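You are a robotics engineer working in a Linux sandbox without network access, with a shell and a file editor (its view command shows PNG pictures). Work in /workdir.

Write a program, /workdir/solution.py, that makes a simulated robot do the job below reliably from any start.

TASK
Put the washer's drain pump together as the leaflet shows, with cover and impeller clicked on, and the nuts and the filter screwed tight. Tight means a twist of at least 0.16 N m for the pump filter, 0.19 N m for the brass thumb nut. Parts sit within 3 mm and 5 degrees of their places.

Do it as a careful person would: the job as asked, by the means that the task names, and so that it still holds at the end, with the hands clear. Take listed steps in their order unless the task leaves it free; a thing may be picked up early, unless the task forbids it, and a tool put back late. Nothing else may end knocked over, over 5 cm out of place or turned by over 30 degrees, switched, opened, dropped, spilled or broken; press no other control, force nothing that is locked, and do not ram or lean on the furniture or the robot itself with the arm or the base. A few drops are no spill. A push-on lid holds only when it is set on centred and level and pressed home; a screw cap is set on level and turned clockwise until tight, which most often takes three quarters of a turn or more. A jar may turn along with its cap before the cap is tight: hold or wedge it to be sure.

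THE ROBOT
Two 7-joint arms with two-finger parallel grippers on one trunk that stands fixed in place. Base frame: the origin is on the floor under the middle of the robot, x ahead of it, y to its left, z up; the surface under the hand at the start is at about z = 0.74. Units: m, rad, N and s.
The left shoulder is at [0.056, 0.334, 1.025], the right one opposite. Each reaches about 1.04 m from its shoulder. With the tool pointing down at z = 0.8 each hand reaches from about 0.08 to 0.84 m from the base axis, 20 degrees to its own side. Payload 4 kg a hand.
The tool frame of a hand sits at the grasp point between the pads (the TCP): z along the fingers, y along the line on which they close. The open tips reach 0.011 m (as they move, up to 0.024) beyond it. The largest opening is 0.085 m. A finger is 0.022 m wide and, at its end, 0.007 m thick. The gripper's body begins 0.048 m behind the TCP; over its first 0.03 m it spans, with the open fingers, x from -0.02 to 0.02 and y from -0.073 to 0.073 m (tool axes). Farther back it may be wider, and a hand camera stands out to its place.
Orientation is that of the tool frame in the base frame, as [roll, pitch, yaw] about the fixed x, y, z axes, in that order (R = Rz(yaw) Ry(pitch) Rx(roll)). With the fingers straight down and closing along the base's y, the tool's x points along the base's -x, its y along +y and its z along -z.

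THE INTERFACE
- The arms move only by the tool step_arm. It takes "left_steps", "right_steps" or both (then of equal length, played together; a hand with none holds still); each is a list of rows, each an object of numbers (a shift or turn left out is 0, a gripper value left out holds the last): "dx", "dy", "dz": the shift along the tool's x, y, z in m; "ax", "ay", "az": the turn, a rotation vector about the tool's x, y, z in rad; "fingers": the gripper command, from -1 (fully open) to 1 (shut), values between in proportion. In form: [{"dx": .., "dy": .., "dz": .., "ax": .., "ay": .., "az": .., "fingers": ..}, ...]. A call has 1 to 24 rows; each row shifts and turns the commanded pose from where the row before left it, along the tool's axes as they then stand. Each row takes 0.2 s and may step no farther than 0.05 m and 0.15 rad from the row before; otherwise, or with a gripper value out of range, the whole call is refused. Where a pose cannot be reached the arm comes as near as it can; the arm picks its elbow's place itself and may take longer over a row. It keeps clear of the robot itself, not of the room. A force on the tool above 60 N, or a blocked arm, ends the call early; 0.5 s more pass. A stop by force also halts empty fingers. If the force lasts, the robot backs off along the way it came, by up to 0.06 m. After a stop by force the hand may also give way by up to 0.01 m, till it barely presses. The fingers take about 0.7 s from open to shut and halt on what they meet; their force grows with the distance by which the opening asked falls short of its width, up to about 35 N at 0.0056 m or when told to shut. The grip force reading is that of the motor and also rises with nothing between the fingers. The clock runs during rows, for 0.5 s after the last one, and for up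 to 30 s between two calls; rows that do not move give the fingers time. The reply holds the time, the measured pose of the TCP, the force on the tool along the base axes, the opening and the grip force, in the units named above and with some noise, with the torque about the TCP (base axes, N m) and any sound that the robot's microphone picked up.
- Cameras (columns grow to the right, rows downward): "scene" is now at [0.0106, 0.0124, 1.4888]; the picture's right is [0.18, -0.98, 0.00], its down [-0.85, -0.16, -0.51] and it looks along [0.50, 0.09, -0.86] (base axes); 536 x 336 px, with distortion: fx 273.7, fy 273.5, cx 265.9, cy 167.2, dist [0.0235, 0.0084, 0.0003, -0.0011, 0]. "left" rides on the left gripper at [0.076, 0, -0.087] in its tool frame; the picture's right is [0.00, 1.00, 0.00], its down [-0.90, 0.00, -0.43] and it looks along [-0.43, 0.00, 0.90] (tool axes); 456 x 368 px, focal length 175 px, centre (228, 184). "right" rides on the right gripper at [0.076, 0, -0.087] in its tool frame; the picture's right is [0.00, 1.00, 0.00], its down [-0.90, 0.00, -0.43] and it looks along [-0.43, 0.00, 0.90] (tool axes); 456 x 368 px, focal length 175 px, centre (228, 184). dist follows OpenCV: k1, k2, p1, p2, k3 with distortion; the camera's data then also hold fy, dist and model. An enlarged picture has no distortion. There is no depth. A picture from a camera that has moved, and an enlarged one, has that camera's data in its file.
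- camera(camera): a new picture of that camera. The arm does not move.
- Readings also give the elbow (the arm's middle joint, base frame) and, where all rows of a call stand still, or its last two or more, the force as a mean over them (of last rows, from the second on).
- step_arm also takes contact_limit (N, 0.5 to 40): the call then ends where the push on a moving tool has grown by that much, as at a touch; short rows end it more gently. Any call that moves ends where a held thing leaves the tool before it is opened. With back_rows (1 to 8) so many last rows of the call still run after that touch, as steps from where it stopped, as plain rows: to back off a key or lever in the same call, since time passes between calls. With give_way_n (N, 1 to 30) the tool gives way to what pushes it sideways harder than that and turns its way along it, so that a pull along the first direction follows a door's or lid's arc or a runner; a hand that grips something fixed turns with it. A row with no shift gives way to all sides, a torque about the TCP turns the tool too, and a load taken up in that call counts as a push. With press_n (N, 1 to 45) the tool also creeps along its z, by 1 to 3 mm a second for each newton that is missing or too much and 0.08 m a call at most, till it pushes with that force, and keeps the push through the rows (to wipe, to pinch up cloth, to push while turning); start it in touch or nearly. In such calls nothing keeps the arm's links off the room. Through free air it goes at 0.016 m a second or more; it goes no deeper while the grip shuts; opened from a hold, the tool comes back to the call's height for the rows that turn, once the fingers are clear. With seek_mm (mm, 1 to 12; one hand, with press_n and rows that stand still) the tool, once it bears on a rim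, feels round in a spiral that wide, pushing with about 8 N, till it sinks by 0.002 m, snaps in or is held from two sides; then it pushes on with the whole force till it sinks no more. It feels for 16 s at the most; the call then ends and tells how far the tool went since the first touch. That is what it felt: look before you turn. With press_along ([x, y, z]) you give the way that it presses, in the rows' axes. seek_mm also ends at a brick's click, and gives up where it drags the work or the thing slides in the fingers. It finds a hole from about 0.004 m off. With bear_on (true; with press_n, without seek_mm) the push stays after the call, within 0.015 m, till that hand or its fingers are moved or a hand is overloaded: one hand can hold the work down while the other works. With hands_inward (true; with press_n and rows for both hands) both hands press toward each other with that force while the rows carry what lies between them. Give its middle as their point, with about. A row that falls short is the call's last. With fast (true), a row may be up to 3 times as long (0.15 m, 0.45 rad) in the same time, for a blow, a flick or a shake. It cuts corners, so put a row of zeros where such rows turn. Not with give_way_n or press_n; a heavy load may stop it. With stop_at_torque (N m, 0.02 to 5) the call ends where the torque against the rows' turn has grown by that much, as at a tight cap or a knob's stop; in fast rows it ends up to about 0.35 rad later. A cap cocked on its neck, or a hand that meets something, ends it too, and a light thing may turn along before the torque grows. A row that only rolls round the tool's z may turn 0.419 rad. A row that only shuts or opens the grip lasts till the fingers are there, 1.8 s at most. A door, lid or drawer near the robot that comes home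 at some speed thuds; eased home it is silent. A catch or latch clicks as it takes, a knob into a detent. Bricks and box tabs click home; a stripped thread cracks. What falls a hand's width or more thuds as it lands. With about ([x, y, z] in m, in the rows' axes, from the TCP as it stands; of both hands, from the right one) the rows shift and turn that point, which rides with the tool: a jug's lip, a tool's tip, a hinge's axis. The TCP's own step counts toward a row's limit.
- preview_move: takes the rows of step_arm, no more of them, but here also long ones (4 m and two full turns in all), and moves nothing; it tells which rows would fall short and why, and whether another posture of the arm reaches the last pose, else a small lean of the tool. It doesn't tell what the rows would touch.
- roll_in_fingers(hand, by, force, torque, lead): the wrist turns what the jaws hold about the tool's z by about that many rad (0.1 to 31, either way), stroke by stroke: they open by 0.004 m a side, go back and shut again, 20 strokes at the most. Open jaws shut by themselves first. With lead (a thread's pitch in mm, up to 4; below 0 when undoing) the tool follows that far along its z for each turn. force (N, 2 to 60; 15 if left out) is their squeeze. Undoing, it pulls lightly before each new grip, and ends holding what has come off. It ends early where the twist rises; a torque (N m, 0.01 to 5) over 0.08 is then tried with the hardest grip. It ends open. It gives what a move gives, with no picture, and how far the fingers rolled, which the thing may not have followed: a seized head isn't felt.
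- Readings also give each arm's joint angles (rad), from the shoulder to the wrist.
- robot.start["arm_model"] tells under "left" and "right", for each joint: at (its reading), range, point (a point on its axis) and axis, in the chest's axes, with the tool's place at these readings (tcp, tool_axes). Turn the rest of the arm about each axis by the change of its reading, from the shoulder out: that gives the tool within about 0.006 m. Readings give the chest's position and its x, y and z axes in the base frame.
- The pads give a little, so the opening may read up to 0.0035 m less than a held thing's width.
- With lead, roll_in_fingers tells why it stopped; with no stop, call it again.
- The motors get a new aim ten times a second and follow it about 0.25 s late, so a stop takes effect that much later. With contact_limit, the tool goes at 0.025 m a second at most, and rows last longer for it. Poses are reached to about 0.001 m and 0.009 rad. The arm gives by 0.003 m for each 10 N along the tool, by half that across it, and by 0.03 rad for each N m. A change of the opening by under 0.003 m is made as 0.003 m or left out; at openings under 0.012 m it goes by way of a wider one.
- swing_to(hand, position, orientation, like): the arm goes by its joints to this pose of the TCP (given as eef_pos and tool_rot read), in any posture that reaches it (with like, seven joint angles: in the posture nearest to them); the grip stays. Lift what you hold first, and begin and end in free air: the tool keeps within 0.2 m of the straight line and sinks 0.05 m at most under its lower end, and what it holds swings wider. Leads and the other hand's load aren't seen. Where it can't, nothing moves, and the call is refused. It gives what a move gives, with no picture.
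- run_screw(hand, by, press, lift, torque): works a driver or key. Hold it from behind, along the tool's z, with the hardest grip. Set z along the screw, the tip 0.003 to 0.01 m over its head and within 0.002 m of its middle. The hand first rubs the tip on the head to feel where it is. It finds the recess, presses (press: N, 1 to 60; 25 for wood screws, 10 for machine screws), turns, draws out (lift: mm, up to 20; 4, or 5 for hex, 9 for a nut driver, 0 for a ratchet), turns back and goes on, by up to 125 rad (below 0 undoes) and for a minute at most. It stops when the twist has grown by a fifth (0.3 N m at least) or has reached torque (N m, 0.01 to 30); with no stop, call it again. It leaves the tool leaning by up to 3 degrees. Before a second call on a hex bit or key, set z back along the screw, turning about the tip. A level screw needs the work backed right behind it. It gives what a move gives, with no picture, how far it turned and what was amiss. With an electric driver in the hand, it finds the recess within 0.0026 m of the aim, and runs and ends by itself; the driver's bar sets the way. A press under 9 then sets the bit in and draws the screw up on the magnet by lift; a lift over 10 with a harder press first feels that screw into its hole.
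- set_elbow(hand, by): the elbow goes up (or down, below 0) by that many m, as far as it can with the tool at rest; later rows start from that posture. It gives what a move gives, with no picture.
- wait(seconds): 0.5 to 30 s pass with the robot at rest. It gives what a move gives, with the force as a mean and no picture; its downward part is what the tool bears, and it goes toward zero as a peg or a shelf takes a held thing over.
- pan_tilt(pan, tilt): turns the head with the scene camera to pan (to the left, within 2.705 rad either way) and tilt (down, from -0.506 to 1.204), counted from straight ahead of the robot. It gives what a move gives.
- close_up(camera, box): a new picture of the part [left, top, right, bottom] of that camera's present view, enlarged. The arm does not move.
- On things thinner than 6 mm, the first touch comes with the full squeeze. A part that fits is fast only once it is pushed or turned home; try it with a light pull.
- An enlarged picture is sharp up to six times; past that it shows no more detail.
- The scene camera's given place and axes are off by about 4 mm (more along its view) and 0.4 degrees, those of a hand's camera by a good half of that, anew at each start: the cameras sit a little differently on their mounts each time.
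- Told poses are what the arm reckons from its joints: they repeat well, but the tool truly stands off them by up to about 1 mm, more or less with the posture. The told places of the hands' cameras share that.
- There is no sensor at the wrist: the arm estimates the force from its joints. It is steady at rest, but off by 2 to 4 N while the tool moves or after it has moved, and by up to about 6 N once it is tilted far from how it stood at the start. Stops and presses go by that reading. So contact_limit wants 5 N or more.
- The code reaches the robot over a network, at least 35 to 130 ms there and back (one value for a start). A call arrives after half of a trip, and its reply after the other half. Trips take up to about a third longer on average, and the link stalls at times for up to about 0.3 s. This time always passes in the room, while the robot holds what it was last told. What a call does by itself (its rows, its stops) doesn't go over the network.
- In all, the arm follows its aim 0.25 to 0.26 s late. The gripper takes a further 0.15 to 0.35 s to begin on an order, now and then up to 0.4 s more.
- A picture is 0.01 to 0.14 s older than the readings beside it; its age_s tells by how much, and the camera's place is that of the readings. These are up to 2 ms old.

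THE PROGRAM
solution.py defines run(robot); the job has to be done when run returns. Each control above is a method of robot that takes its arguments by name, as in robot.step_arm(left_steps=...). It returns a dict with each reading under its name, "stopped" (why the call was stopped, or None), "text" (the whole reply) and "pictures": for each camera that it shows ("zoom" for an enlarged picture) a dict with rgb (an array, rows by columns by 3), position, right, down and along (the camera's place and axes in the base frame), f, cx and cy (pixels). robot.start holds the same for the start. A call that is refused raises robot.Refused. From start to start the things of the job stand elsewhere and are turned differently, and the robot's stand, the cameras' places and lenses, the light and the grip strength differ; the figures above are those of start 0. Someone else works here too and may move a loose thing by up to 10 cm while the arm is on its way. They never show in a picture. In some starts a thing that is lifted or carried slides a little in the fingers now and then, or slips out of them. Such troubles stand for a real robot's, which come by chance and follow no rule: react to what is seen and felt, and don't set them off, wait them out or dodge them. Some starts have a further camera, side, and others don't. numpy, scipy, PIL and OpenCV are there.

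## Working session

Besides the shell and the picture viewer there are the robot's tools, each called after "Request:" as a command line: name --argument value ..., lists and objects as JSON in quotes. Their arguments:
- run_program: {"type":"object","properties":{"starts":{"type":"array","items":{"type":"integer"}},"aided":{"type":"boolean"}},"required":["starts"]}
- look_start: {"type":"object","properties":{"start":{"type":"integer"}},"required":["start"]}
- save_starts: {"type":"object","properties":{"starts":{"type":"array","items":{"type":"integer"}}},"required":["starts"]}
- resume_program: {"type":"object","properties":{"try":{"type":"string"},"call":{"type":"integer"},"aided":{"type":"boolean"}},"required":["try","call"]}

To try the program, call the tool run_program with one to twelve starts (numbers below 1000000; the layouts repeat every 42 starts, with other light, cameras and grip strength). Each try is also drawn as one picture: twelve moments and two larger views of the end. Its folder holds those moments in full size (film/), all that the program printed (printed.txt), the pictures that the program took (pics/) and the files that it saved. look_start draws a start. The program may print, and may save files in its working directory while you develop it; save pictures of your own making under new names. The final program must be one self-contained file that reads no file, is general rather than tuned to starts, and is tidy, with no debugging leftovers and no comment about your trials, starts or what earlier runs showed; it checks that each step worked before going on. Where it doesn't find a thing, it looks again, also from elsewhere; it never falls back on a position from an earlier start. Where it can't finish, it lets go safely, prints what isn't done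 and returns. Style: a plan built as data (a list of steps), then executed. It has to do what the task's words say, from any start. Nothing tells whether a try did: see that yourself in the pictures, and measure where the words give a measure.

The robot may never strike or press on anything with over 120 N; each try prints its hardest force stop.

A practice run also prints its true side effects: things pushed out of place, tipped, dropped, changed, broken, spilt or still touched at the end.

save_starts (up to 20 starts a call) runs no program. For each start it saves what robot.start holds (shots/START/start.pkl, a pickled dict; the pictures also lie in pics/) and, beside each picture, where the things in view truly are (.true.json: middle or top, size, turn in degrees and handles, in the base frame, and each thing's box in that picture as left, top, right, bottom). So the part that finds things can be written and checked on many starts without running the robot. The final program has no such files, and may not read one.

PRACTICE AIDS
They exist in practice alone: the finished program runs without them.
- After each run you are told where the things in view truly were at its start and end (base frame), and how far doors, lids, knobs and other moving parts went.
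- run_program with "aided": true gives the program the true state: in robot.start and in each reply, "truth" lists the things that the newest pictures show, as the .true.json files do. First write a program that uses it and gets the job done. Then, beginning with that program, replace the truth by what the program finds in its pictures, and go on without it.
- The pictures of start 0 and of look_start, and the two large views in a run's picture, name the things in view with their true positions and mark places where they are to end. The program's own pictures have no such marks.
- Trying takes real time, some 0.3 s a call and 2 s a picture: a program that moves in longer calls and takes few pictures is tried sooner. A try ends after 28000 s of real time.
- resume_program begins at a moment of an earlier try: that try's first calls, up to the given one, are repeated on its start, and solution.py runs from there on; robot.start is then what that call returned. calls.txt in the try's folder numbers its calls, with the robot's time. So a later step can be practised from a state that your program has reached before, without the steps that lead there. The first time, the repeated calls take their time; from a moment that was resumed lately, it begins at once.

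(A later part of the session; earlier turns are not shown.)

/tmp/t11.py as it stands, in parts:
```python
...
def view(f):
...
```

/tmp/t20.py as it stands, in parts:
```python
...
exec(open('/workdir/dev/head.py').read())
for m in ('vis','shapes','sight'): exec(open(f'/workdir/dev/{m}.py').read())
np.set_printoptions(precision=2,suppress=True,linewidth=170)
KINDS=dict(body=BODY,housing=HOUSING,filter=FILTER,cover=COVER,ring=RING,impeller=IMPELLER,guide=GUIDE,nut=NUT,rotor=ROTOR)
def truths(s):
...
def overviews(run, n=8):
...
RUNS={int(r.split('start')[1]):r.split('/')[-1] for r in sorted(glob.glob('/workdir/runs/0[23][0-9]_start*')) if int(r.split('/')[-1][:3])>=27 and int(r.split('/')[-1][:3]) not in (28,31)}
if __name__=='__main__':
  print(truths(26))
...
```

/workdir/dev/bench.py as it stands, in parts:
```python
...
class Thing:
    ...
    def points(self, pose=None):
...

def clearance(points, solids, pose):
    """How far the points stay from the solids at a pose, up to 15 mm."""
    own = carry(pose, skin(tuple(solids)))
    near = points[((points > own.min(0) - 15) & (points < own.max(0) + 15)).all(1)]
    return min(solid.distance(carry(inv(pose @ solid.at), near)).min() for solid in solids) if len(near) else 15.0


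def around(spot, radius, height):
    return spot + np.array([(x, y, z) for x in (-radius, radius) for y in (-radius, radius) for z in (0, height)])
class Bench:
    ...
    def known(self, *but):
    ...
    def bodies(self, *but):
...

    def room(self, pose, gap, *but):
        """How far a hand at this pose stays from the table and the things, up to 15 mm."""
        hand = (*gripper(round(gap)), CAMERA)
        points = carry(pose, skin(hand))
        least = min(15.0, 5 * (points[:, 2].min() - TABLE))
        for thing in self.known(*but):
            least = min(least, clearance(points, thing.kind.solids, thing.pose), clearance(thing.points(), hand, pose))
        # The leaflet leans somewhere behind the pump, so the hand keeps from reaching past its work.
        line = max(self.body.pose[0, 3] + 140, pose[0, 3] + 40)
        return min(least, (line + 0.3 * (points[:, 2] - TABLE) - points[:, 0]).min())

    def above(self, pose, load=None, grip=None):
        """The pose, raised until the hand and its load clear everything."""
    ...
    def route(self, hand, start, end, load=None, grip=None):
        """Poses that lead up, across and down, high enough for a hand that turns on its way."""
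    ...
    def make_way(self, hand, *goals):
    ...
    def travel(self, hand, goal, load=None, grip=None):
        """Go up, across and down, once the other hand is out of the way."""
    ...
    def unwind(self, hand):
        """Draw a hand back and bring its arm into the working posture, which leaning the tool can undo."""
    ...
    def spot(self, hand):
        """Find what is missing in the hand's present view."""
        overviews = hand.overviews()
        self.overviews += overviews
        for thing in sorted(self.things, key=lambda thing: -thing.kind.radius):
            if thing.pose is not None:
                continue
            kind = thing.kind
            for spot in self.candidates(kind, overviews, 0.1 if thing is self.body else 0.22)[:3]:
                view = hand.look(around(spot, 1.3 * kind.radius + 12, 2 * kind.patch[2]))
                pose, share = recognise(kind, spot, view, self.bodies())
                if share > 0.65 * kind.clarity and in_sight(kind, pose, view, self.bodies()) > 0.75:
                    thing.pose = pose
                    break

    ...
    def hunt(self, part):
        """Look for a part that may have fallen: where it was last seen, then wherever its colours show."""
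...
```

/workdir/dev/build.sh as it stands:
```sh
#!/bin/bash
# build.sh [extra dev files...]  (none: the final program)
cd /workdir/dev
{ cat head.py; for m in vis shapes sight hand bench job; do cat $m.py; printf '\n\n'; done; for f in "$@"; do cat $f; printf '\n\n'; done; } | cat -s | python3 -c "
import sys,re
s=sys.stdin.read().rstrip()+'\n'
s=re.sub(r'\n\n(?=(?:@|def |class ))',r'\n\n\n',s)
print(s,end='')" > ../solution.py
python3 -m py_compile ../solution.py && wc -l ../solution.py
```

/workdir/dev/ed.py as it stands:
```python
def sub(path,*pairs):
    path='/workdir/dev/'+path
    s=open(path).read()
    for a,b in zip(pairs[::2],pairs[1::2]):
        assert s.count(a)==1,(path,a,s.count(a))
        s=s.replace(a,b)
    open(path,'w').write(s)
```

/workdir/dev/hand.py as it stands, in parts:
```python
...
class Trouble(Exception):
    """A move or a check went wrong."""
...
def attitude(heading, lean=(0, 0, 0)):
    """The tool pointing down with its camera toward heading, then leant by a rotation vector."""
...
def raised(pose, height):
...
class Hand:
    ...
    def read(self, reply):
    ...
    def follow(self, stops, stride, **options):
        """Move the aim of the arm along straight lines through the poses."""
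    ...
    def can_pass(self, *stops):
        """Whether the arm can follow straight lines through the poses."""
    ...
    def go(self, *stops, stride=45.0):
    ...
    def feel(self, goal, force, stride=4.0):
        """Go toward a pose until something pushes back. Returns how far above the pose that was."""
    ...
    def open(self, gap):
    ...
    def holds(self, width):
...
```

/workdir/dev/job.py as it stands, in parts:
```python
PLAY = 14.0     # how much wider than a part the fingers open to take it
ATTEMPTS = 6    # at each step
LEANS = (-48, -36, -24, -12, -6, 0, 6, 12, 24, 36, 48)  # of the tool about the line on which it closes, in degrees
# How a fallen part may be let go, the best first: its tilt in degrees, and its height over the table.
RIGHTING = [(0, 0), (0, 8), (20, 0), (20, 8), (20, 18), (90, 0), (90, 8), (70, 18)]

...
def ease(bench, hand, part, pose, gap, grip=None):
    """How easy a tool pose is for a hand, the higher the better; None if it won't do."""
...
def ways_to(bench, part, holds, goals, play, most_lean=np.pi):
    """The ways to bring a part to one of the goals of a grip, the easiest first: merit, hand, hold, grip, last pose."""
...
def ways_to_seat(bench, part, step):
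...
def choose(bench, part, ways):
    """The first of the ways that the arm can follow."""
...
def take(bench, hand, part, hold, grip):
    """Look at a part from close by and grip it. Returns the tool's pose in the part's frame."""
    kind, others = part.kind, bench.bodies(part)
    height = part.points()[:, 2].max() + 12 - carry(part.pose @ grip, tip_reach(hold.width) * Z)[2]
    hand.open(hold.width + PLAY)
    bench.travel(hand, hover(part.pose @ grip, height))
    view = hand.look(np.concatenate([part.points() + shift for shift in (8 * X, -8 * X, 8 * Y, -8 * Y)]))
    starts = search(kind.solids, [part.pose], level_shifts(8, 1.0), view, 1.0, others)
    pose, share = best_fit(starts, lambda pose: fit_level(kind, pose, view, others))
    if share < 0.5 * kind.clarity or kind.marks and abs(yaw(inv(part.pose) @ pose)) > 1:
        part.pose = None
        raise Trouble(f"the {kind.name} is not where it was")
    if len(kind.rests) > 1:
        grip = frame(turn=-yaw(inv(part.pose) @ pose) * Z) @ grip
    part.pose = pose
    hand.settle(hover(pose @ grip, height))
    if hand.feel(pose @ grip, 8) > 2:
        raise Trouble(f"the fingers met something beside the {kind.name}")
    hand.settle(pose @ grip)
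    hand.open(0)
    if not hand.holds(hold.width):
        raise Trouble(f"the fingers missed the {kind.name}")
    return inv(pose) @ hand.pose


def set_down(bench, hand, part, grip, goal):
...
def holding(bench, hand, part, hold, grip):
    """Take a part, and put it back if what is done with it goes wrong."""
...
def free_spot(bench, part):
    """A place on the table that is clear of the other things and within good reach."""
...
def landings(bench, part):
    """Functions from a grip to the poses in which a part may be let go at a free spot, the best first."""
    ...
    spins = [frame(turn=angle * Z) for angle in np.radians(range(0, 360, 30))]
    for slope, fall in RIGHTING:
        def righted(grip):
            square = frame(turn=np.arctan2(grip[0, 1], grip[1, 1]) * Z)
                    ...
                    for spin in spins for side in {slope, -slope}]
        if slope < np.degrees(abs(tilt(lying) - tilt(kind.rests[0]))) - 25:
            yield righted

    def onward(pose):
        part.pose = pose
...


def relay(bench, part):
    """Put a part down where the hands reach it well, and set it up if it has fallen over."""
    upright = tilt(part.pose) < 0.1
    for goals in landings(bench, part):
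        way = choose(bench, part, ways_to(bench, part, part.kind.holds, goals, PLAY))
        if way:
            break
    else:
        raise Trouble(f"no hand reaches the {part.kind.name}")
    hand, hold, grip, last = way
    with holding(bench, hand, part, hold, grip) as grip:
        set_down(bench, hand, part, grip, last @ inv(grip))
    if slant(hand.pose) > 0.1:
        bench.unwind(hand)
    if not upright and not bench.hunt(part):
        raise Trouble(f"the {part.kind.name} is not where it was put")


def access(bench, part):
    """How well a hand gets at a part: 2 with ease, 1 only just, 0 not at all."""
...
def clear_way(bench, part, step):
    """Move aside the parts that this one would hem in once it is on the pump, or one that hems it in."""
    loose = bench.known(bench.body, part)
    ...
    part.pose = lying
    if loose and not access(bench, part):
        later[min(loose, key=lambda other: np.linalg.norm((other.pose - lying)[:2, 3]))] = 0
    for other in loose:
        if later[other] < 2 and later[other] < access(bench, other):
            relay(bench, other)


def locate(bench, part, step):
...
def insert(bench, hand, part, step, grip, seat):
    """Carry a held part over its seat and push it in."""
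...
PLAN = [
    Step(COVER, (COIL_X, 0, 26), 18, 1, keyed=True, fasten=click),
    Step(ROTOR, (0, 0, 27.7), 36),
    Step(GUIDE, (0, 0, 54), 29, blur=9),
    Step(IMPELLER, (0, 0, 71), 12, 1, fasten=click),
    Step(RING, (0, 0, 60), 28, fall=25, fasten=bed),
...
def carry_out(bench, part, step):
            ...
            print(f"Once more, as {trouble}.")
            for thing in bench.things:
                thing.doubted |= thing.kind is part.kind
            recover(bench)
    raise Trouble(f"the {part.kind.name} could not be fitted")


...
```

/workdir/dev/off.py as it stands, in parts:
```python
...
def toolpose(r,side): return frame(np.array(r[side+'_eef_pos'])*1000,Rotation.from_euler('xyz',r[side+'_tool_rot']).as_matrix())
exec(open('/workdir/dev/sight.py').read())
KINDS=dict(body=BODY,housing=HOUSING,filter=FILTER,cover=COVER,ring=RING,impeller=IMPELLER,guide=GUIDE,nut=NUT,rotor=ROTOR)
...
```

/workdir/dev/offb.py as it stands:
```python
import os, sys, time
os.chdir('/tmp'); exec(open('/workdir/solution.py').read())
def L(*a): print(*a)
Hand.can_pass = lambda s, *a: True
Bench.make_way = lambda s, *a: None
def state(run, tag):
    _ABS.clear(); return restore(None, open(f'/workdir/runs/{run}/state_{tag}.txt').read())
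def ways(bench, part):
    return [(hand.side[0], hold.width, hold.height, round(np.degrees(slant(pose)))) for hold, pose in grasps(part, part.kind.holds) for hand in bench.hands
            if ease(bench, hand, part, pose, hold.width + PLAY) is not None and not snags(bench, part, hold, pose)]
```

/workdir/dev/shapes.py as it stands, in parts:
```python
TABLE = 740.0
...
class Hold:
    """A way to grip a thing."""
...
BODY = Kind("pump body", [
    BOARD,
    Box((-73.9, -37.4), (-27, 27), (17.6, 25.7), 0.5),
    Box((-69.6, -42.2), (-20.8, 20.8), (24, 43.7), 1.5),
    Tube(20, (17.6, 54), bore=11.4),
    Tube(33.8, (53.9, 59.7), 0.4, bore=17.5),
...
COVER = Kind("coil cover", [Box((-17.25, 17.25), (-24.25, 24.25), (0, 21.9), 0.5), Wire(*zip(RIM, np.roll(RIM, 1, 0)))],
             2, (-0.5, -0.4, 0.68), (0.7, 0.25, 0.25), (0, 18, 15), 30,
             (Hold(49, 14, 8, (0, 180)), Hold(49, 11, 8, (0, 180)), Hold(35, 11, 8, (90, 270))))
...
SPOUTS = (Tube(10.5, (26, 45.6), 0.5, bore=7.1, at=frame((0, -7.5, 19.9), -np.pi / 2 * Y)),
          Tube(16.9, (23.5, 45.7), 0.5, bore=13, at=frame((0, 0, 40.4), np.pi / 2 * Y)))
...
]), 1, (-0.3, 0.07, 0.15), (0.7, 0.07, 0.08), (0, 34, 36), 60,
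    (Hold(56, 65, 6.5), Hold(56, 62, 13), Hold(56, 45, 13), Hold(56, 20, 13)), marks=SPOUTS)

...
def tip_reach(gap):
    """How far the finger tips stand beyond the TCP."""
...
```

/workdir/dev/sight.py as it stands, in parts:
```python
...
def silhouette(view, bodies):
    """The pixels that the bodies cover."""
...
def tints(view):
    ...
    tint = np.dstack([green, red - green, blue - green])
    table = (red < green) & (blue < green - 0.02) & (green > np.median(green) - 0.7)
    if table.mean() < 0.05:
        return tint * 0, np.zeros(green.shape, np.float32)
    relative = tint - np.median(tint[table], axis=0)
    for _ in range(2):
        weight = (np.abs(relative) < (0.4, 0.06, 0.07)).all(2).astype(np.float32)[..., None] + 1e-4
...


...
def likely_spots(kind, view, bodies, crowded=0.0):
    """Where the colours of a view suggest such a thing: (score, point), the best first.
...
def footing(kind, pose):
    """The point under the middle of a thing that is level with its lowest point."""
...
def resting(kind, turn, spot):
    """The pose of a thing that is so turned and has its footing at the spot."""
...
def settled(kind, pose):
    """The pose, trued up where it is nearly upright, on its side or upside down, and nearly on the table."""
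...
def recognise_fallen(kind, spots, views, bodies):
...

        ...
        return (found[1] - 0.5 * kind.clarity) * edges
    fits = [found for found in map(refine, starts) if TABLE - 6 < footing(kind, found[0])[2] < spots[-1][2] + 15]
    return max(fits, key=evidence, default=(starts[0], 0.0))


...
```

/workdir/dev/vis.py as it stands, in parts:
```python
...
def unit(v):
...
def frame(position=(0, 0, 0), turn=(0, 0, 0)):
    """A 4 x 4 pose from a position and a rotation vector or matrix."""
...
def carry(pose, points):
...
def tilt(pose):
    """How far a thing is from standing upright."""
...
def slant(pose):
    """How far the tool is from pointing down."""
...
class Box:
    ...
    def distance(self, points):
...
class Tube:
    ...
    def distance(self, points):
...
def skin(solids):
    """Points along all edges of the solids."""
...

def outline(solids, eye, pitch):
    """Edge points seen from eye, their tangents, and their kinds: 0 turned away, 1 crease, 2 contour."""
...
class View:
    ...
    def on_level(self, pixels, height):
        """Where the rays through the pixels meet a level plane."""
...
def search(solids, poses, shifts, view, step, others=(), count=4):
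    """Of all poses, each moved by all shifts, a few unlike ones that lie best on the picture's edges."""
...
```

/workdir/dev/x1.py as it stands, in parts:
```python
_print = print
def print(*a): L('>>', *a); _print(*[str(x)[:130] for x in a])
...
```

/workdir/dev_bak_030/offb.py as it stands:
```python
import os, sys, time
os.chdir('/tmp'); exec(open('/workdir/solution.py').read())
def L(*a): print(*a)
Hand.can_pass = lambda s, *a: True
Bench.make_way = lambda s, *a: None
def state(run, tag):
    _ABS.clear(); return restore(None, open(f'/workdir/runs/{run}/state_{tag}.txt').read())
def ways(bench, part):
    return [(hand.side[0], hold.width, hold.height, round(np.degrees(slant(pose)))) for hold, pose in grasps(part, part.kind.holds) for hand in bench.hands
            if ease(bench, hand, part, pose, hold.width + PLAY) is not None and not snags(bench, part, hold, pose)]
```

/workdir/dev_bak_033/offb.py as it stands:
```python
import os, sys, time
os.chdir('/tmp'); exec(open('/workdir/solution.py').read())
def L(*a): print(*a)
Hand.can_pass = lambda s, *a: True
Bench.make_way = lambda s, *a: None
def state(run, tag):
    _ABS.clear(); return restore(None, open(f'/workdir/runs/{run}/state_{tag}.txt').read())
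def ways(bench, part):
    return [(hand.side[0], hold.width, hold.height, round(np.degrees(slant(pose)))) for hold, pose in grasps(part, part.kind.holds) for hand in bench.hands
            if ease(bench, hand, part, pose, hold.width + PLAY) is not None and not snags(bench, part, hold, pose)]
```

```bash
cd /workdir/dev; cp sight.py /tmp/sight_old.py; cat > /tmp/e.py <<'EOF'
exec(open('/workdir/dev/ed.py').read())
sub('sight.py', '''    table = (red < green) & (blue < green - 0.02) & (green > np.median(green) - 0.7)
    if table.mean() < 0.05:
        return tint * 0, np.zeros(green.shape, np.float32)
    relative = tint - np.median(tint[table], axis=0)
''', '''    x, y, _ = view.on_level(np.indices(view.size).T, TABLE).transpose(2, 0, 1)
    table = (np.abs(x - 550) < 320) & (np.abs(y) < 470) & ~silhouette(view, view.covers)
    relative = tint - np.median(tint[table if table.any() else ~table], axis=0)
''')
EOF
python3 /tmp/e.py
cat > /tmp/t21.py <<'EOF'
import sys
src=open('/tmp/t20.py').read().split("if __name__")[0]
if sys.argv[1]=='old': src=src.replace("for m in ('vis','shapes','sight'): exec(open(f'/workdir/dev/{m}.py').read())","for f in ('/workdir/dev/vis.py','/workdir/dev/shapes.py','/tmp/sight_old.py'): exec(open(f).read())")
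exec(src)
for s,run in sorted(RUNS.items()):
    vs=overviews(run,12); T=truths(s); line=[]
    for name,kind in KINDS.items():
        if name=='body': continue
        C=[[c for v in vs[i:i+2] for c in likely_spots(kind,v,[])] for i in range(0,len(vs),2)]
        for n,c in T:
            if n!=kind.name: continue
            hits=[]
            for cands in C:
                cands=sorted(cands,key=lambda c:-c[0])
                h=[(sc,i) for i,(sc,p) in enumerate(cands) if np.linalg.norm(p[:2]-c[:2])<12+.45*kind.radius]
                if h: hits.append(h[0])
            good=[h for h in hits if h[0]>.22 and h[1]<3]
            line.append(f"{name[:3]} {len(good)}:{max([h[0] for h in hits]+[0]):.2f}"+('!' if not good else ' '))
    print(s,len(vs),' '.join(line),flush=True)
EOF
(python3 /tmp/t21.py old > /tmp/old.txt 2>&1 &) ; python3 /tmp/t21.py new > /tmp/new.txt 2>&1; sleep 5; paste -d'\n' /tmp/old.txt /tmp/new.txt
```

```text
0 12 hou 1:0.37  fil 2:0.62  cov 2:0.69  rin 2:0.72  imp 2:0.63  gui 2:0.26  nut 2:0.84  nut 2:0.78  rot 1:0.59 
0 12 hou 1:0.37  fil 2:0.62  cov 2:0.69  rin 2:0.72  imp 2:0.63  gui 2:0.26  nut 2:0.84  nut 2:0.78  rot 1:0.59 
1 12 hou 2:0.36  fil 2:0.56  cov 1:0.43  rin 2:0.63  imp 2:0.34  gui 2:0.61  nut 2:0.76  nut 6:0.78  rot 2:0.60 
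1 12 hou 2:0.36  fil 2:0.56  cov 1:0.43  rin 2:0.63  imp 2:0.34  gui 2:0.61  nut 2:0.76  nut 6:0.78  rot 2:0.60 
2 12 hou 3:0.34  fil 5:0.73  cov 1:0.97  rin 5:0.64  imp 2:0.68  gui 2:0.66  nut 2:0.52  nut 1:0.72  rot 3:0.58 
2 12 hou 3:0.33  fil 5:0.73  cov 1:0.97  rin 5:0.64  imp 2:0.68  gui 2:0.66  nut 2:0.52  nut 1:0.72  rot 3:0.58 
3 12 hou 1:0.30  fil 1:0.57  cov 1:0.94  rin 1:0.73  imp 2:0.72  gui 2:0.31  nut 4:0.78  nut 2:0.79  rot 2:0.53 
3 12 hou 1:0.30  fil 1:0.57  cov 1:0.94  rin 1:0.73  imp 2:0.72  gui 2:0.31  nut 4:0.78  nut 2:0.79  rot 2:0.53 
4 12 hou 2:0.34  fil 2:0.62  cov 1:0.63  rin 2:0.82  imp 6:0.53  gui 4:0.54  nut 2:0.81  nut 4:0.77  rot 2:0.77 
4 12 hou 2:0.34  fil 2:0.62  cov 1:0.63  rin 2:0.82  imp 6:0.53  gui 4:0.54  nut 2:0.81  nut 4:0.77  rot 2:0.77 
5 12 hou 1:0.35  fil 2:0.64  cov 1:0.95  rin 2:0.67  imp 2:0.62  gui 2:0.51  nut 2:0.86  nut 5:0.77  rot 1:0.54 
5 12 hou 1:0.35  fil 2:0.64  cov 1:0.95  rin 2:0.67  imp 2:0.62  gui 2:0.51  nut 2:0.86  nut 5:0.77  rot 1:0.54 
6 12 hou 2:0.29  fil 1:0.65  cov 2:0.94  rin 4:0.71  imp 2:0.67  gui 1:0.30  nut 4:0.86  nut 3:0.58  rot 1:0.60 
6 12 hou 2:0.29  fil 1:0.65  cov 2:0.94  rin 4:0.71  imp 2:0.67  gui 1:0.30  nut 4:0.86  nut 3:0.58  rot 1:0.60 
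7 7 hou 1:0.26  fil 2:0.62  cov 4:0.58  rin 2:0.68  imp 1:0.57  gui 4:0.40  nut 1:0.27  nut 1:0.49  rot 3:0.66 
7 7 hou 1:0.26  fil 2:0.62  cov 4:0.58  rin 2:0.68  imp 1:0.57  gui 4:0.40  nut 1:0.27  nut 1:0.49  rot 3:0.66 
8 12 hou 1:0.50  fil 2:0.69  cov 2:0.84  rin 4:0.68  imp 3:0.79  gui 2:0.62  nut 3:0.78  nut 3:0.80  rot 3:0.74 
8 12 hou 1:0.50  fil 2:0.69  cov 2:0.84  rin 4:0.68  imp 3:0.79  gui 2:0.62  nut 3:0.78  nut 3:0.80  rot 3:0.74 
9 12 hou 1:0.35  fil 3:0.65  cov 3:0.96  rin 2:0.71  imp 1:0.73  gui 2:0.57  nut 2:0.63  nut 3:0.79  rot 4:0.59 
9 12 hou 1:0.35  fil 3:0.65  cov 3:0.96  rin 2:0.71  imp 1:0.73  gui 2:0.57  nut 2:0.63  nut 3:0.79  rot 4:0.59 
10 6 hou 1:0.33  fil 2:0.53  cov 2:0.93  rin 3:0.61  imp 1:0.45  gui 1:0.52  nut 1:0.36  nut 1:0.32  rot 1:0.62 
10 6 hou 1:0.27  fil 2:0.53  cov 2:0.93  rin 3:0.61  imp 1:0.45  gui 1:0.52  nut 1:0.36  nut 1:0.32  rot 1:0.62 
11 12 hou 2:0.27  fil 5:0.58  cov 1:0.96  rin 3:0.78  imp 4:0.48  gui 6:0.50  nut 4:0.70  nut 4:0.45  rot 3:0.62 
11 12 hou 2:0.28  fil 5:0.58  cov 1:0.96  rin 3:0.78  imp 4:0.48  gui 6:0.50  nut 4:0.70  nut 4:0.45  rot 3:0.62 
12 6 hou 1:0.44  fil 2:0.62  cov 3:0.93  rin 2:0.83  imp 2:0.80  gui 1:0.72  nut 1:0.63  nut 3:0.80  rot 3:0.64 
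12 6 hou 1:0.43  fil 2:0.62  cov 3:0.93  rin 2:0.83  imp 2:0.80  gui 1:0.72  nut 1:0.63  nut 3:0.80  rot 3:0.64 
13 6 hou 1:0.23  fil 1:0.68  cov 1:0.40  rin 1:0.61  imp 2:0.63  gui 1:0.49  nut 1:0.31  nut 1:0.24  rot 2:0.79 
13 6 hou 1:0.23  fil 1:0.68  cov 1:0.40  rin 1:0.61  imp 2:0.63  gui 1:0.49  nut 1:0.31  nut 1:0.24  rot 2:0.79 
14 12 hou 2:0.33  fil 6:0.66  cov 2:0.93  rin 2:0.79  imp 2:0.26  gui 4:0.56  nut 2:0.40  nut 2:0.80  rot 1:0.66 
14 12 hou 2:0.33  fil 6:0.66  cov 2:0.93  rin 2:0.79  imp 2:0.26  gui 4:0.56  nut 2:0.40  nut 2:0.80  rot 1:0.66 
15 7 hou 2:0.31  fil 1:0.63  cov 4:0.91  rin 1:0.73  imp 3:0.45  gui 1:0.32  nut 3:0.78  nut 2:0.66  rot 2:0.49 
15 7 hou 2:0.31  fil 1:0.63  cov 4:0.91  rin 1:0.73  imp 3:0.45  gui 1:0.32  nut 3:0.78  nut 2:0.66  rot 2:0.49 
16 8 hou 1:0.38  fil 2:0.70  cov 1:0.96  rin 1:0.72  imp 2:0.72  gui 2:0.67  nut 2:0.84  nut 2:0.83  rot 1:0.68 
16 8 hou 1:0.37  fil 2:0.70  cov 1:0.96  rin 1:0.72  imp 2:0.72  gui 2:0.67  nut 2:0.84  nut 2:0.83  rot 1:0.68 
17 6 hou 1:0.42  fil 1:0.50  cov 3:0.73  rin 1:0.52  imp 1:0.59  gui 1:0.42  nut 3:0.79  nut 1:0.35  rot 0:0.00!
17 6 hou 1:0.42  fil 1:0.50  cov 3:0.73  rin 1:0.52  imp 1:0.59  gui 1:0.42  nut 3:0.79  nut 1:0.35  rot 0:0.00!
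18 6 hou 1:0.35  fil 1:0.52  cov 1:0.46  rin 1:0.76  imp 1:0.73  gui 2:0.80  nut 1:0.75  nut 3:0.71  rot 1:0.52 
18 6 hou 1:0.35  fil 1:0.52  cov 1:0.46  rin 1:0.76  imp 1:0.73  gui 2:0.80  nut 1:0.75  nut 3:0.71  rot 1:0.52 
19 12 hou 0:0.21! fil 4:0.60  cov 2:0.79  rin 2:0.58  imp 2:0.79  gui 1:0.53  nut 1:0.24  nut 2:0.80  rot 2:0.56 
19 12 hou 0:0.21! fil 4:0.60  cov 2:0.79  rin 2:0.58  imp 2:0.79  gui 1:0.53  nut 1:0.24  nut 2:0.80  rot 2:0.56 
20 12 hou 2:0.45  fil 2:0.56  cov 3:0.88  rin 2:0.69  imp 2:0.30  gui 4:0.74  nut 2:0.84  nut 2:0.80  rot 2:0.76 
20 12 hou 2:0.45  fil 2:0.56  cov 3:0.88  rin 2:0.69  imp 2:0.30  gui 4:0.74  nut 2:0.84  nut 2:0.80  rot 2:0.76 
21 12 hou 0:0.22! fil 2:0.64  cov 1:0.97  rin 2:0.69  imp 3:0.69  gui 2:0.55  nut 3:0.79  nut 3:0.74  rot 2:0.74 
21 12 hou 0:0.22! fil 2:0.64  cov 1:0.97  rin 2:0.69  imp 3:0.69  gui 2:0.55  nut 3:0.79  nut 3:0.74  rot 2:0.74 
22 6 hou 1:0.30  fil 1:0.64  cov 1:0.94  rin 2:0.69  imp 1:0.63  gui 1:0.49  nut 3:0.78  nut 2:0.80  rot 2:0.84 
22 6 hou 1:0.30  fil 1:0.64  cov 1:0.94  rin 2:0.69  imp 1:0.63  gui 1:0.49  nut 3:0.78  nut 2:0.81  rot 2:0.84 
23 12 hou 1:0.40  fil 2:0.63  cov 3:0.71  rin 1:0.70  imp 2:0.44  gui 2:0.66  nut 4:0.73  nut 6:0.79  rot 1:0.57 
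23 12 hou 1:0.39  fil 2:0.63  cov 3:0.71  rin 1:0.70  imp 2:0.44  gui 2:0.66  nut 4:0.73  nut 6:0.79  rot 1:0.57 
24 6 hou 1:0.26  fil 1:0.60  cov 2:0.78  rin 1:0.62  imp 1:0.37  gui 1:0.74  nut 2:0.84  nut 2:0.84  rot 1:0.49 
24 6 hou 1:0.26  fil 1:0.60  cov 2:0.78  rin 1:0.62  imp 1:0.37  gui 1:0.74  nut 2:0.84  nut 2:0.84  rot 1:0.49 
25 8 hou 1:0.27  fil 2:0.65  cov 2:0.67  rin 4:0.53  imp 1:0.52  gui 1:0.58  nut 2:0.79  nut 1:0.77  rot 1:0.55 
25 8 hou 1:0.27  fil 2:0.65  cov 2:0.67  rin 4:0.53  imp 1:0.52  gui 1:0.58  nut 2:0.79  nut 1:0.77  rot 1:0.55 
26 12 hou 2:0.28  fil 5:0.74  cov 0:0.00! rin 0:0.00! imp 0:0.00! gui 0:0.00! nut 2:0.80  nut 2:0.81  rot 0:0.00!
26 12 hou 2:0.28  fil 5:0.74  cov 3:0.92  rin 3:0.79  imp 1:0.70  gui 2:0.62  nut 3:0.80  nut 2:0.81  rot 4:0.78 
27 12 hou 2:0.38  fil 2:0.76  cov 2:0.93  rin 2:0.55  imp 3:0.58  gui 1:0.77  nut 1:0.29  nut 4:0.66  rot 2:0.59 
27 12 hou 2:0.39  fil 2:0.76  cov 2:0.93  rin 2:0.55  imp 3:0.59  gui 1:0.77  nut 1:0.29  nut 4:0.66  rot 2:0.59 
28 12 hou 0:0.16! fil 3:0.69  cov 2:0.96  rin 2:0.79  imp 4:0.63  gui 5:0.53  nut 2:0.84  nut 2:0.82  rot 3:0.71 
28 12 hou 0:0.15! fil 3:0.69  cov 2:0.96  rin 2:0.79  imp 4:0.63  gui 5:0.53  nut 2:0.84  nut 2:0.82  rot 3:0.71 
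29 12 hou 1:0.26  fil 3:0.45  cov 2:0.84  rin 2:0.79  imp 2:0.49  gui 1:0.26  nut 3:0.56  nut 0:0.00! rot 4:0.53 
29 12 hou 1:0.27  fil 3:0.41  cov 2:0.84  rin 2:0.79  imp 2:0.49  gui 1:0.26  nut 3:0.56  nut 0:0.00! rot 3:0.53 
30 12 hou 0:0.20! fil 3:0.72  cov 4:0.90  rin 4:0.66  imp 1:0.68  gui 2:0.33  nut 2:0.78  nut 3:0.86  rot 3:0.52 
30 12 hou 0:0.20! fil 3:0.72  cov 4:0.90  rin 4:0.66  imp 1:0.68  gui 2:0.31  nut 2:0.78  nut 3:0.86  rot 3:0.52 
31 12 hou 2:0.46  fil 4:0.66  cov 1:0.25  rin 2:0.71  imp 4:0.71  gui 3:0.55  nut 2:0.82  nut 6:0.77  rot 2:0.54 
31 12 hou 2:0.46  fil 4:0.66  cov 1:0.25  rin 2:0.71  imp 4:0.71  gui 3:0.56  nut 2:0.82  nut 6:0.77  rot 2:0.54 
```

```bash
cd /workdir; cd runs/033_start23; grep -v "^#" log.txt | cut -c1-170 | sed -n '/STATE done4/,$p' | grep -v "sight_pump\|recognise \[" | head -90
```

```text
STATE done4 after call 149
   choose pump housing tilt 0 of 11 right 56@65 slant 6 -> 6 goal tilt 0 0s
   fit37 housing share 0.67 at [ 721.5 -113.7    0.6] rot [ 0.  -0.1 -4.6] moved [0.5 0.2 0.3] take [66, 32, 33] 1.1s
>> Once more, as the right hand was stopped: stopped in row 4 (right hand): the held thing left the tool; the commanded pose is now the measured one.
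   fallen42 housing share 0.81 spot [772. -70.] x1 at [784.9 -51.   72.1] tilt 180 true-fit no truth 105s
   choose brass thumb nut tilt 0 of 1513 right 24.6@9 slant 0 -> 0 goal tilt 0 0s
   fit43 nut share 0.92 at [620.6 -69.    0.2] rot [ 0. -0.  0.] moved [-0.1 -0.4 -0.2] take [92, 37] 0.1s
>> Once more, as the right hand was stopped: stopped in row 7 (right hand): the held thing left the tool; the commanded pose is now the measured one.
   fallen48 housing share 0.80 spot [772. -70.] x1 at [785.  -51.1  71.8] tilt 180 true-fit no truth 103s
   choose brass thumb nut tilt 0 of 1490 right 24.6@9 slant 0 -> 0 goal tilt 0 0s
   fit49 nut share 0.68 at [ 594.1 -137.7   -1.1] rot [ 0. -0.  0.] moved [-0.4 -0.1 -1.3] take [67, 45, 28] 0.2s
>> Once more, as the right hand was stopped: stopped in row 4 (right hand): the held thing left the tool; the commanded pose is now the measured one.
   fallen58 housing share 0.80 spot [770. -70.] x1 at [784.8 -51.2  71.8] tilt 180 true-fit no truth 92s
   choose brass thumb nut tilt 0 of 1167 right 24.6@9 slant 0 -> 0 goal tilt 0 0s
   fit59 nut share 0.69 at [ 593.3 -129.9   -2. ] rot [-0. -0. -0.] moved [-1.2 -0.6 -1.3] take [69, 39, 35, 25] 0.2s
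   choose pump housing tilt 180 of 0 None 0s
   choose pump housing tilt 180 of 0 None 0s
   choose pump housing tilt 180 of 0 None 0s
   choose pump housing tilt 180 of 0 None 0s
   choose pump housing tilt 180 of 0 None 0s
   choose pump housing tilt 180 of 0 None 0s
   choose pump housing tilt 180 of 0 None 0s
   choose pump housing tilt 180 of 0 None 0s
   choose pump housing tilt 180 of 0 None 0s
   choose pump housing tilt 180 of 0 None 0s
   choose pump housing tilt 180 of 0 None 0s
>> Once more, as no hand reaches the pump housing.
   fallen64 housing share 0.78 spot [774. -70.] x1 at [785.  -51.1  71.9] tilt 180 true-fit no truth 91s
   choose brass thumb nut tilt 0 of 1947 right 24.6@9 slant 0 -> 0 goal tilt 0 0s
   fit65 nut share 0.91 at [526.2 -48.5   0.1] rot [ 0. -0. -0.] moved [-0.4  0.3 -0.1] take [90] 0.1s
>> Once more, as the right hand was stopped: stopped in row 11 (right hand): the held thing left the tool; the commanded pose is now the measured one.
   fallen71 housing share 0.81 spot [776. -70.] x1 at [784.9 -50.9  71.8] tilt 180 true-fit no truth 89s
   choose pump filter tilt 79 of 369 right 57.8@49.2 slant 0 -> 0 goal tilt 79 0s
   fit72 filter share 0.88 at [ 586.1 -249.5   19.2] rot [ 109.2   10.2 -132.4] moved [ 0.8 -0.3  0.9] take [87] 0.4s
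   fallen73 filter share 0.86 spot [415.4 -59.5] x1 at [419.2 -83.7  18.7] tilt 79 true-fit no truth 24s
   choose pump housing tilt 180 of 0 None 0s
   choose pump housing tilt 180 of 0 None 0s
   choose pump housing tilt 180 of 0 None 0s
   choose pump housing tilt 180 of 0 None 0s
   choose pump housing tilt 180 of 0 None 0s
   choose pump housing tilt 180 of 0 None 0s
   choose pump housing tilt 180 of 0 None 0s
   choose pump housing tilt 180 of 0 None 0s
   choose pump housing tilt 180 of 0 None 0s
   choose pump housing tilt 180 of 0 None 0s
   choose pump housing tilt 180 of 0 None 0s
>> Once more, as no hand reaches the pump housing.
>> Stopped, as the pump housing could not be fitted. Not done: pump housing, brass thumb nut, brass thumb nut, pump filter.
```

```bash
cd /workdir/dev; cat /tmp/t10.py | head -30; grep -h "fallen[0-9]* " ../runs/0{28,29,30,31,32,33}_*/log.txt | awk '{print $2,$4}' >/dev/null; grep -h "fallen[0-9]* " ../runs/0{28,29,30,31,32,33}_*/log.txt | python3 -c "
import sys,re,collections
d=collections.defaultdict(list)
for l in sys.stdin:
    m=re.search(r'fallen\d+ (\w+) share ([\d.]+).* at \[(.*?)\] tilt (\d+)',l)
    if float(m[2])>.58: p=[float(x) for x in m[3].split()]; d[m[1]].append(f'{m[4]}@{p[0]:.0f},{p[1]:.0f}')
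for k,v in d.items(): print(k,' '.join(dict.fromkeys(v)))
"; grep -c "left the tool" ../runs/0{29,30,32,33}_*/printed.txt | grep -v ":0" | sed 's/..\/runs\///; s/.printed.txt//' | tr '\n' ' '
```

```text
exec(open('/workdir/dev/offb.py').read())
def L(*a): pass
for run, tag in (('030_start19', 'done7'), ('030_start7', 'done7'), ('030_start18', 'done4'), ('029_start10', 'done7')):
    b = state(run, tag); part = b.things[1]; step = PLAN[int(tag[-1]) + 1]
    t0 = time.process_time()
    print(run, part.kind.name, part.pose[:2, 3], 'direct', len(ways_to_seat(b, part, step)), 'grasp', within_grasp(b, part))
    for i, goals in enumerate(landings(b, part)):
        w = ways_to(b, part, part.kind.holds, goals, PLAY, True)
        print('  stage', i, len(w), [(x[1].side[0], x[2].width, x[2].height, round(x[0], 1), round(np.degrees(slant(x[4])))) for x in w[:4]], f'{time.process_time() - t0:.0f}s')
        if w:
            part.pose = w[0][4] @ inv(w[0][3]); v = ways_to_seat(b, part, step)
            print('   onward', [(x[1].side[0], round(np.degrees(slant(part.pose @ x[3]))), round(np.degrees(slant(x[4])))) for x in v[:2]]); break
rotor 91@456,74 0@485,90 94@414,-43 180@417,-3 88@405,-5 86@408,-2 0@415,-1 92@452,75 92@447,132 0@453,121 90@704,38 89@435,61 89@478,54 0@451,66 13@647,183 3@648,185 13@648,183
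guide 0@618,150 0@516,290 0@642,357 1@750,28 2@601,-30 7@601,-29 1@519,282
impeller 1@318,69 178@504,59 89@440,89 1@450,88 179@298,202 90@373,156 1@382,150 0@352,75 1@543,74
nut 9@447,5 7@450,-1 177@516,-56 178@516,-56 178@516,-57 8@333,-50 9@522,182 9@520,182 9@518,179 179@478,208 3@482,175 2@541,151 3@446,81 2@445,81 2@496,-118 0@502,155 1@447,-20 3@428,-300 3@673,-8 2@433,26 1@671,-215
housing 54@358,-105 0@376,-121 111@453,-142 0@420,-123 118@459,249 106@725,585 0@450,271 0@378,-1 0@385,9 0@610,-127 0@610,-126 0@611,-125 0@610,-125 0@608,-272 0@677,-247 0@597,-155 180@785,-51 0@660,-106 0@796,40
cover 3@507,15 89@390,-75 3@419,-88 0@503,-25 1@453,58 1@514,354 2@389,135 1@362,182 2@465,140 1@736,249 2@578,312 90@490,100 90@500,97 179@481,29 90@478,41 2@488,29
filter 78@717,-16 79@717,-16 79@446,-23 78@511,-372 78@629,-185 80@804,-264 79@444,24 78@402,-22 79@432,-47 80@390,-224 79@419,-84
ring 0@658,389
029_start11:3 029_start12:2 030_start0:2 030_start19:3 030_start7:1 032_start11:2 032_start8:1 033_start20:4 033_start23:4 033_start27:1 033_start31:2 grep: ../runs/031_*/log.txt: No such file or directory
grep: ../runs/031_*/log.txt: No such file or directory
```

```bash
cd /workdir/dev; cat > /tmp/e.py <<'EOF'
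exec(open('/workdir/dev/ed.py').read())
sub('shapes.py', '''    (Hold(56, 65, 6.5), Hold(56, 62, 13), Hold(56, 45, 13), Hold(56, 20, 13)), marks=SPOUTS)''',
 '''    (Hold(56, 65, 6.5), Hold(56, 62, 13), Hold(56, 45, 13), Hold(56, 20, 13), Hold(56, 8, 11), Hold(56, 2, 6.5)),
    marks=SPOUTS)''')
sub('bench.py', "0.1 if thing is self.body else 0.22", "0.1 if kind.radius > 50 else 0.2")
EOF
python3 /tmp/e.py; ./build.sh debug.py
cat > /workdir/dev/simrec.py <<'EOF'
"""offline: can a part that has fallen anywhere be brought to its seat?  simrec.py INDEX... """
exec(open('/workdir/dev/offb.py').read())
from scipy.spatial import ConvexHull
def L(*a): pass
COM = dict(cover=13, rotor=14, guide=5, impeller=8, ring=4, housing=31, nut=8, filter=40)
def rests(kind):
    pts = skin(tuple(kind.solids)); H = ConvexHull(pts); com = COM[kind.name.split()[-1]] * Z
    return pts, com
def topple(kind, pose):
    """roll down to a local minimum of the height of the centre of mass"""
    pts, com = rests(kind); pts = pts[ConvexHull(pts).vertices] - com
    down = pose[:3, :3].T @ -Z; d0 = down.copy()
    rng = np.random.default_rng(0)
    for _ in range(400):
        c = unit(down + 0.02 * rng.normal(size=(60, 3))); h = (pts @ c.T).max(0)
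        if h.min() > (pts @ down).max() - 1e-4: break
        down = c[h.argmin()]
    w = pose[:3, :3] @ down; ax = np.cross(w, -Z)
    turn = frame(turn=unit(ax) * np.arctan2(np.linalg.norm(ax), -w[2])) @ pose
    return settled(kind, resting(kind, turn, (*footing(kind, pose)[:2], TABLE)))
def trial(run, index, pose_of):
    b = state(run, f'done{max(index - 1, 0)}'); step = PLAN[index]
    part = b.things[1] if index else Thing(COVER)
    if not index: b.things.insert(1, part); b.body.kind = BODY
    part.pose = pose_of(part.kind)
    if any(min(clearance(part.points(), t.kind.solids, t.pose), clearance(t.points(), part.kind.solids, part.pose)) < 1 for t in b.known(part)): return None
    story = [f"{np.degrees(tilt(part.pose)):.0f}@{part.pose[0,3]:.0f},{part.pose[1,3]:.0f}"]
    if not access(b, part): story.append('(hemmed)')
    for _ in range(5):
        if ways_to_seat(b, part, step): return True, story
        for goals in landings(b, part):
            w = ways_to(b, part, part.kind.holds, goals, PLAY)
            if w: break
        else: return False, story + ['NO WAY']
        _, hand, hold, grip, last = w[0]
        part.pose = topple(part.kind, last @ inv(grip))
        story.append(f"[{hold.width:.0f}@{hold.height:.0f}] {np.degrees(tilt(part.pose)):.0f}")
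    return False, story + ['LOOP']
if __name__ == '__main__':
    n = int(sys.argv[1]); runs = ['033_start20', '033_start22', '033_start24', '033_start25', '033_start27', '033_start28', '033_start30']
    for index in map(int, sys.argv[2:]):
        rng = np.random.default_rng(index); done = 0; t0 = time.time(); lens = []
        while done < n:
            R = Rotation.random(random_state=rng.integers(1 << 30)).as_matrix(); spot = (rng.uniform(350, 820), rng.uniform(-300, 480), TABLE)
            run = runs[rng.integers(len(runs))]
            r = trial(run, index, lambda kind: topple(kind, resting(kind, frame(turn=R), spot)))
            if r is None: continue
            done += 1; lens.append(len(r[1]) - 1 if r[0] else 'x')
            if not r[0]: print(PLAN[index].kind.name, run[4:], ' '.join(r[1]), flush=True)
        print('==', PLAN[index].kind.name, lens, f'{time.time() - t0:.0f}s', flush=True)
EOF
sed -i 's/^_print = print/_print = print/' debug.py
export OMP_NUM_THREADS=1 OPENBLAS_NUM_THREADS=1
(timeout 560 python3 simrec.py 25 5 8 > /tmp/a.txt 2>&1 &); timeout 560 python3 simrec.py 25 0 1 2 3 4 6 > /tmp/b.txt 2>&1; cat /tmp/a.txt /tmp/b.txt
```

```text
1677 ../solution.py
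pump housing start30 106@798,235 (hemmed) NO WAY
== pump housing [1, 1, 0, 0, 0, 1, 0, 0, 2, 1, 1, 0, 1, 1, 1, 1, 1, 2, 2, 1, 1, 'x', 1, 1, 1] 233s
pump filter start28 144@768,-7 [40@21] 144 [58@49] 144 [58@49] 144 [58@49] 144 [58@49] 144 LOOP
coil cover start22 90@746,134 (hemmed) NO WAY
== coil cover [2, 2, 0, 2, 'x', 1, 2, 0, 1, 0, 2, 2, 1, 1, 2, 1, 0, 2, 2, 2, 1, 1, 2, 0, 2] 74s
magnet rotor start28 90@753,209 (hemmed) NO WAY
== magnet rotor [1, 1, 1, 1, 1, 1, 1, 1, 1, 1, 1, 1, 1, 1, 1, 1, 1, 2, 0, 1, 1, 1, 1, 'x', 1] 149s
shaft guide start25 126@768,349 [32@3] 126 [32@3] 126 [32@3] 126 [32@3] 127 [32@3] 127 LOOP
```

```bash
cd /workdir/dev; cat /tmp/b.txt | tail -8; cat /tmp/a.txt | tail -4; cat > /tmp/e.py <<'EOF'
exec(open('/workdir/dev/ed.py').read())
sub('job.py', "ATTEMPTS = 6    # at each step", "ATTEMPTS = 12   # at each step",
"RIGHTING = [(0, 0), (0, 8), (20, 0), (20, 8), (20, 18), (90, 0), (90, 8), (70, 18)]",
"RIGHTING = [(0, 0), (0, 8), (20, 0), (20, 8), (20, 18), (55, 4), (70, 4), (90, 0), (90, 8), (70, 18)]",
'''        part.pose = None
        if hand.holds(hold.width):
            set_down(bench, hand, part, grip, origin)
''', '''        part.pose = None
        bench.doubt(part.kind)
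        if hand.holds(hold.width):
            set_down(bench, hand, part, grip, origin)
''',
'''    for slope, fall in RIGHTING:
        def righted(grip):''', '''
    def amiss(slope):
        return min(slope, abs(slope - np.degrees(tilt(kind.rests[0]))))
    for slope, fall in RIGHTING:
        def righted(grip):''',
"        if slope < np.degrees(abs(tilt(lying) - tilt(kind.rests[0]))) - 25:", "        if amiss(slope) < amiss(np.degrees(tilt(lying))) - 25:",
'''def relay(bench, part):
    """Put a part down where the hands reach it well, and set it up if it has fallen over."""
    upright = tilt(part.pose) < 0.1
    for goals in landings(bench, part):
        way = choose(bench, part, ways_to(bench, part, part.kind.holds, goals, PLAY))
        if way:
            break
    else:
        raise Trouble(f"no hand reaches the {part.kind.name}")
    hand, hold, grip, last = way
    with holding(bench, hand, part, hold, grip) as grip:
        set_down(bench, hand, part, grip, last @ inv(grip))
    if slant(hand.pose) > 0.1:
        bench.unwind(hand)
    if not upright and not bench.hunt(part):
''', '''def pushes(bench, part):
    """The ways to push a part toward a free spot with the shut fingers, the best first: merit, hand, first and last pose."""
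    middle, goal, ways = footing(part.kind, part.pose), free_spot(bench, part), []
    for angle in np.radians(range(60, 301, 20)):
        way = np.array([np.cos(angle), np.sin(angle), 0])
        trail = np.concatenate([part.points() + distance * way + 2 * Z for distance in (15, 35, 55, 75)])
        if any(clearance(trail, *body) < 0 for body in bench.bodies(part)):
            continue
        behind = 18 - ((part.points() - middle) @ way).min()
        for hand, lean, heading in product(bench.hands, (0, 0.2, 0.4, 0.6, 0.8), np.radians(range(0, 360, 30))):
            tool = attitude(heading, lean * unit(np.cross(middle - hand.shoulder, Z))) @ frame(-tip_reach(0) * Z)
            poses = [frame(middle + distance * way + (3 + 10 * lean) * Z) @ tool for distance in (-behind, 0, 40)]
            eases = [ease(bench, hand, part, pose, 0) for pose in poses]
            if None not in eases and all(bench.room(raised(poses[0], height), 0) > 2 for height in (0, 15, 30, 60)):
                ways.append((min(eases) + way @ unit(goal - middle), hand, poses[0], poses[-1]))
    return sorted(ways, key=lambda way: -way[0])


def rake(bench, part):
    """Push a part out from where no hand can take it. Returns the hand that did it."""
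    for _, hand, first, last in pushes(bench, part)[:25]:
        bench.make_way(hand, first)
        if hand.can_pass(*bench.route(hand, hand.pose, first), last):
            hand.open(0)
            bench.travel(hand, raised(first, 30))
            if hand.feel(first, 8) < 3:
                hand.follow([last], 5, contact_limit=12)
                part.pose = frame((hand.pose - first)[:3, 3] * (0.7, 0.7, 0)) @ part.pose
            hand.go(bench.above(hand.pose))
            return hand
    raise Trouble(f"no hand reaches the {part.kind.name}")


def relay(bench, part):
    """Bring a part to where the hands reach it well, and set it up if it has fallen over."""
    ways = (choose(bench, part, ways_to(bench, part, part.kind.holds, goals, PLAY)) for goals in landings(bench, part))
    way = next(filter(None, ways), None)
    certain = way and tilt(part.pose) < 0.1
    if way:
        hand, hold, grip, last = way
        with holding(bench, hand, part, hold, grip) as grip:
            set_down(bench, hand, part, grip, last @ inv(grip))
    else:
        hand = rake(bench, part)
    if slant(hand.pose) > 0.1:
        bench.unwind(hand)
    if not certain and not bench.hunt(part):
''',
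'''    """Move aside the parts that this one would hem in once it is on the pump, or one that hems it in."""''',
'''    """Move aside the parts that this one would hem in once it is on the pump, and those that hem it in."""''',
'''    if loose and not access(bench, part):
        later[min(loose, key=lambda other: np.linalg.norm((other.pose - lying)[:2, 3]))] = 0
    for other in loose:
        if later[other] < 2 and later[other] < access(bench, other):
            relay(bench, other)
''', '''    for other in loose:
        hems = clearance(other.points(), part.kind.solids, lying) < 15 and not access(bench, part)
        if access(bench, other) > (0 if hems else later[other]):
            relay(bench, other)
''',
'''            for thing in bench.things:
                thing.doubted |= thing.kind is part.kind
''', '''            bench.doubt(part.kind)
''')
sub('bench.py', '''    def room(self, pose, gap, *but):''', '''    def doubt(self, kind):
        for thing in self.things:
            thing.doubted |= thing.kind is kind

    def room(self, pose, gap, *but):''',
'''def clearance(points, solids, pose):
    """How far the points stay from the solids at a pose, up to 15 mm."""
    own = carry(pose, skin(tuple(solids)))
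    near = points[((points > own.min(0) - 15) & (points < own.max(0) + 15)).all(1)]
    return min(solid.distance(carry(inv(pose @ solid.at), near)).min() for solid in solids) if len(near) else 15.0


''', '')
sub('vis.py', '''def outline(solids, eye, pitch):''', '''def clearance(points, solids, pose):
    """How far the points stay from the solids at a pose, up to 15 mm."""
    own = carry(pose, skin(tuple(solids)))
    near = points[((points > own.min(0) - 15) & (points < own.max(0) + 15)).all(1)]
    return min(solid.distance(carry(inv(pose @ solid.at), near)).min() for solid in solids) if len(near) else 15.0


def outline(solids, eye, pitch):''')
sub('sight.py', '''    fits = [found for found in map(refine, starts) if TABLE - 6 < footing(kind, found[0])[2] < spots[-1][2] + 15]
    return max(fits, key=evidence, default=(starts[0], 0.0))
''', '''
    def possible(found):
        points = carry(found[0], skin(tuple(kind.solids)))
        return TABLE - 6 < points[:, 2].min() < spots[-1][2] + 15 and all(clearance(points, *body) > -3 for body in bodies)
    return max(filter(possible, map(refine, starts)), key=evidence, default=(starts[0], 0.0))
''')
sub('simrec.py', '''        else: return False, story + ['NO WAY']
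''', '''        else:
            p = pushes(b, part)
            if not p: return False, story + ['NO WAY']
            d = (p[0][3] - p[0][2])[:3, 3]; part.pose = frame(55 * unit(d)) @ part.pose; story.append(f"push{np.degrees(np.arctan2(d[1], d[0])):.0f}/{np.degrees(slant(p[0][2])):.0f}"); continue
''', "if not r[0]: print(", "if not r[0] or 'push' in ' '.join(r[1]): print(",
"spot = (rng.uniform(350, 820), rng.uniform(-300, 480), TABLE)", "spot = (rng.uniform(*XR), rng.uniform(*YR), TABLE)",
"def rests(kind):", "XR, YR = eval(os.environ.get('AREA', '(350, 820), (-300, 480)'))\ndef rests(kind):")
EOF
python3 /tmp/e.py; ./build.sh debug.py
export OMP_NUM_THREADS=1 OPENBLAS_NUM_THREADS=1 AREA="(540,830),(-60,240)"
(timeout 570 python3 simrec.py 16 5 8 4 > /tmp/a.txt 2>&1 &); timeout 570 python3 simrec.py 16 0 1 2 3 6 > /tmp/b.txt 2>&1; cat /tmp/a.txt /tmp/b.txt
```

```text
coil cover start22 90@746,134 (hemmed) NO WAY
== coil cover [2, 2, 0, 2, 'x', 1, 2, 0, 1, 0, 2, 2, 1, 1, 2, 1, 0, 2, 2, 2, 1, 1, 2, 0, 2] 74s
magnet rotor start28 90@753,209 (hemmed) NO WAY
== magnet rotor [1, 1, 1, 1, 1, 1, 1, 1, 1, 1, 1, 1, 1, 1, 1, 1, 1, 2, 0, 1, 1, 1, 1, 'x', 1] 149s
shaft guide start25 126@768,349 [32@3] 126 [32@3] 126 [32@3] 126 [32@3] 127 [32@3] 127 LOOP
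pump housing start30 106@798,235 (hemmed) NO WAY
== pump housing [1, 1, 0, 0, 0, 1, 0, 0, 2, 1, 1, 0, 1, 1, 1, 1, 1, 2, 2, 1, 1, 'x', 1, 1, 1] 233s
pump filter start28 144@768,-7 [40@21] 144 [58@49] 144 [58@49] 144 [58@49] 144 [58@49] 144 LOOP
1718 ../solution.py
pump housing start30 106@810,127 (hemmed) push-100/23 push-100/34 push-100/34 [56@65] 106 [56@65] 0 LOOP
== pump housing [1, 1, 1, 1, 2, 1, 1, 1, 1, 1, 'x', 1, 1, 1, 1, 1] 246s
== pump filter [1, 1, 1, 0, 1, 1, 0, 0, 0, 1, 0, 0, 1, 1, 1, 1] 285s
== coil cover [2, 2, 3, 1, 1, 2, 0, 0, 2, 1, 1, 1, 1, 1, 2, 1] 52s
== magnet rotor [1, 1, 1, 2, 1, 2, 2, 1, 1, 2, 1, 2, 1, 1, 2, 2] 130s
```

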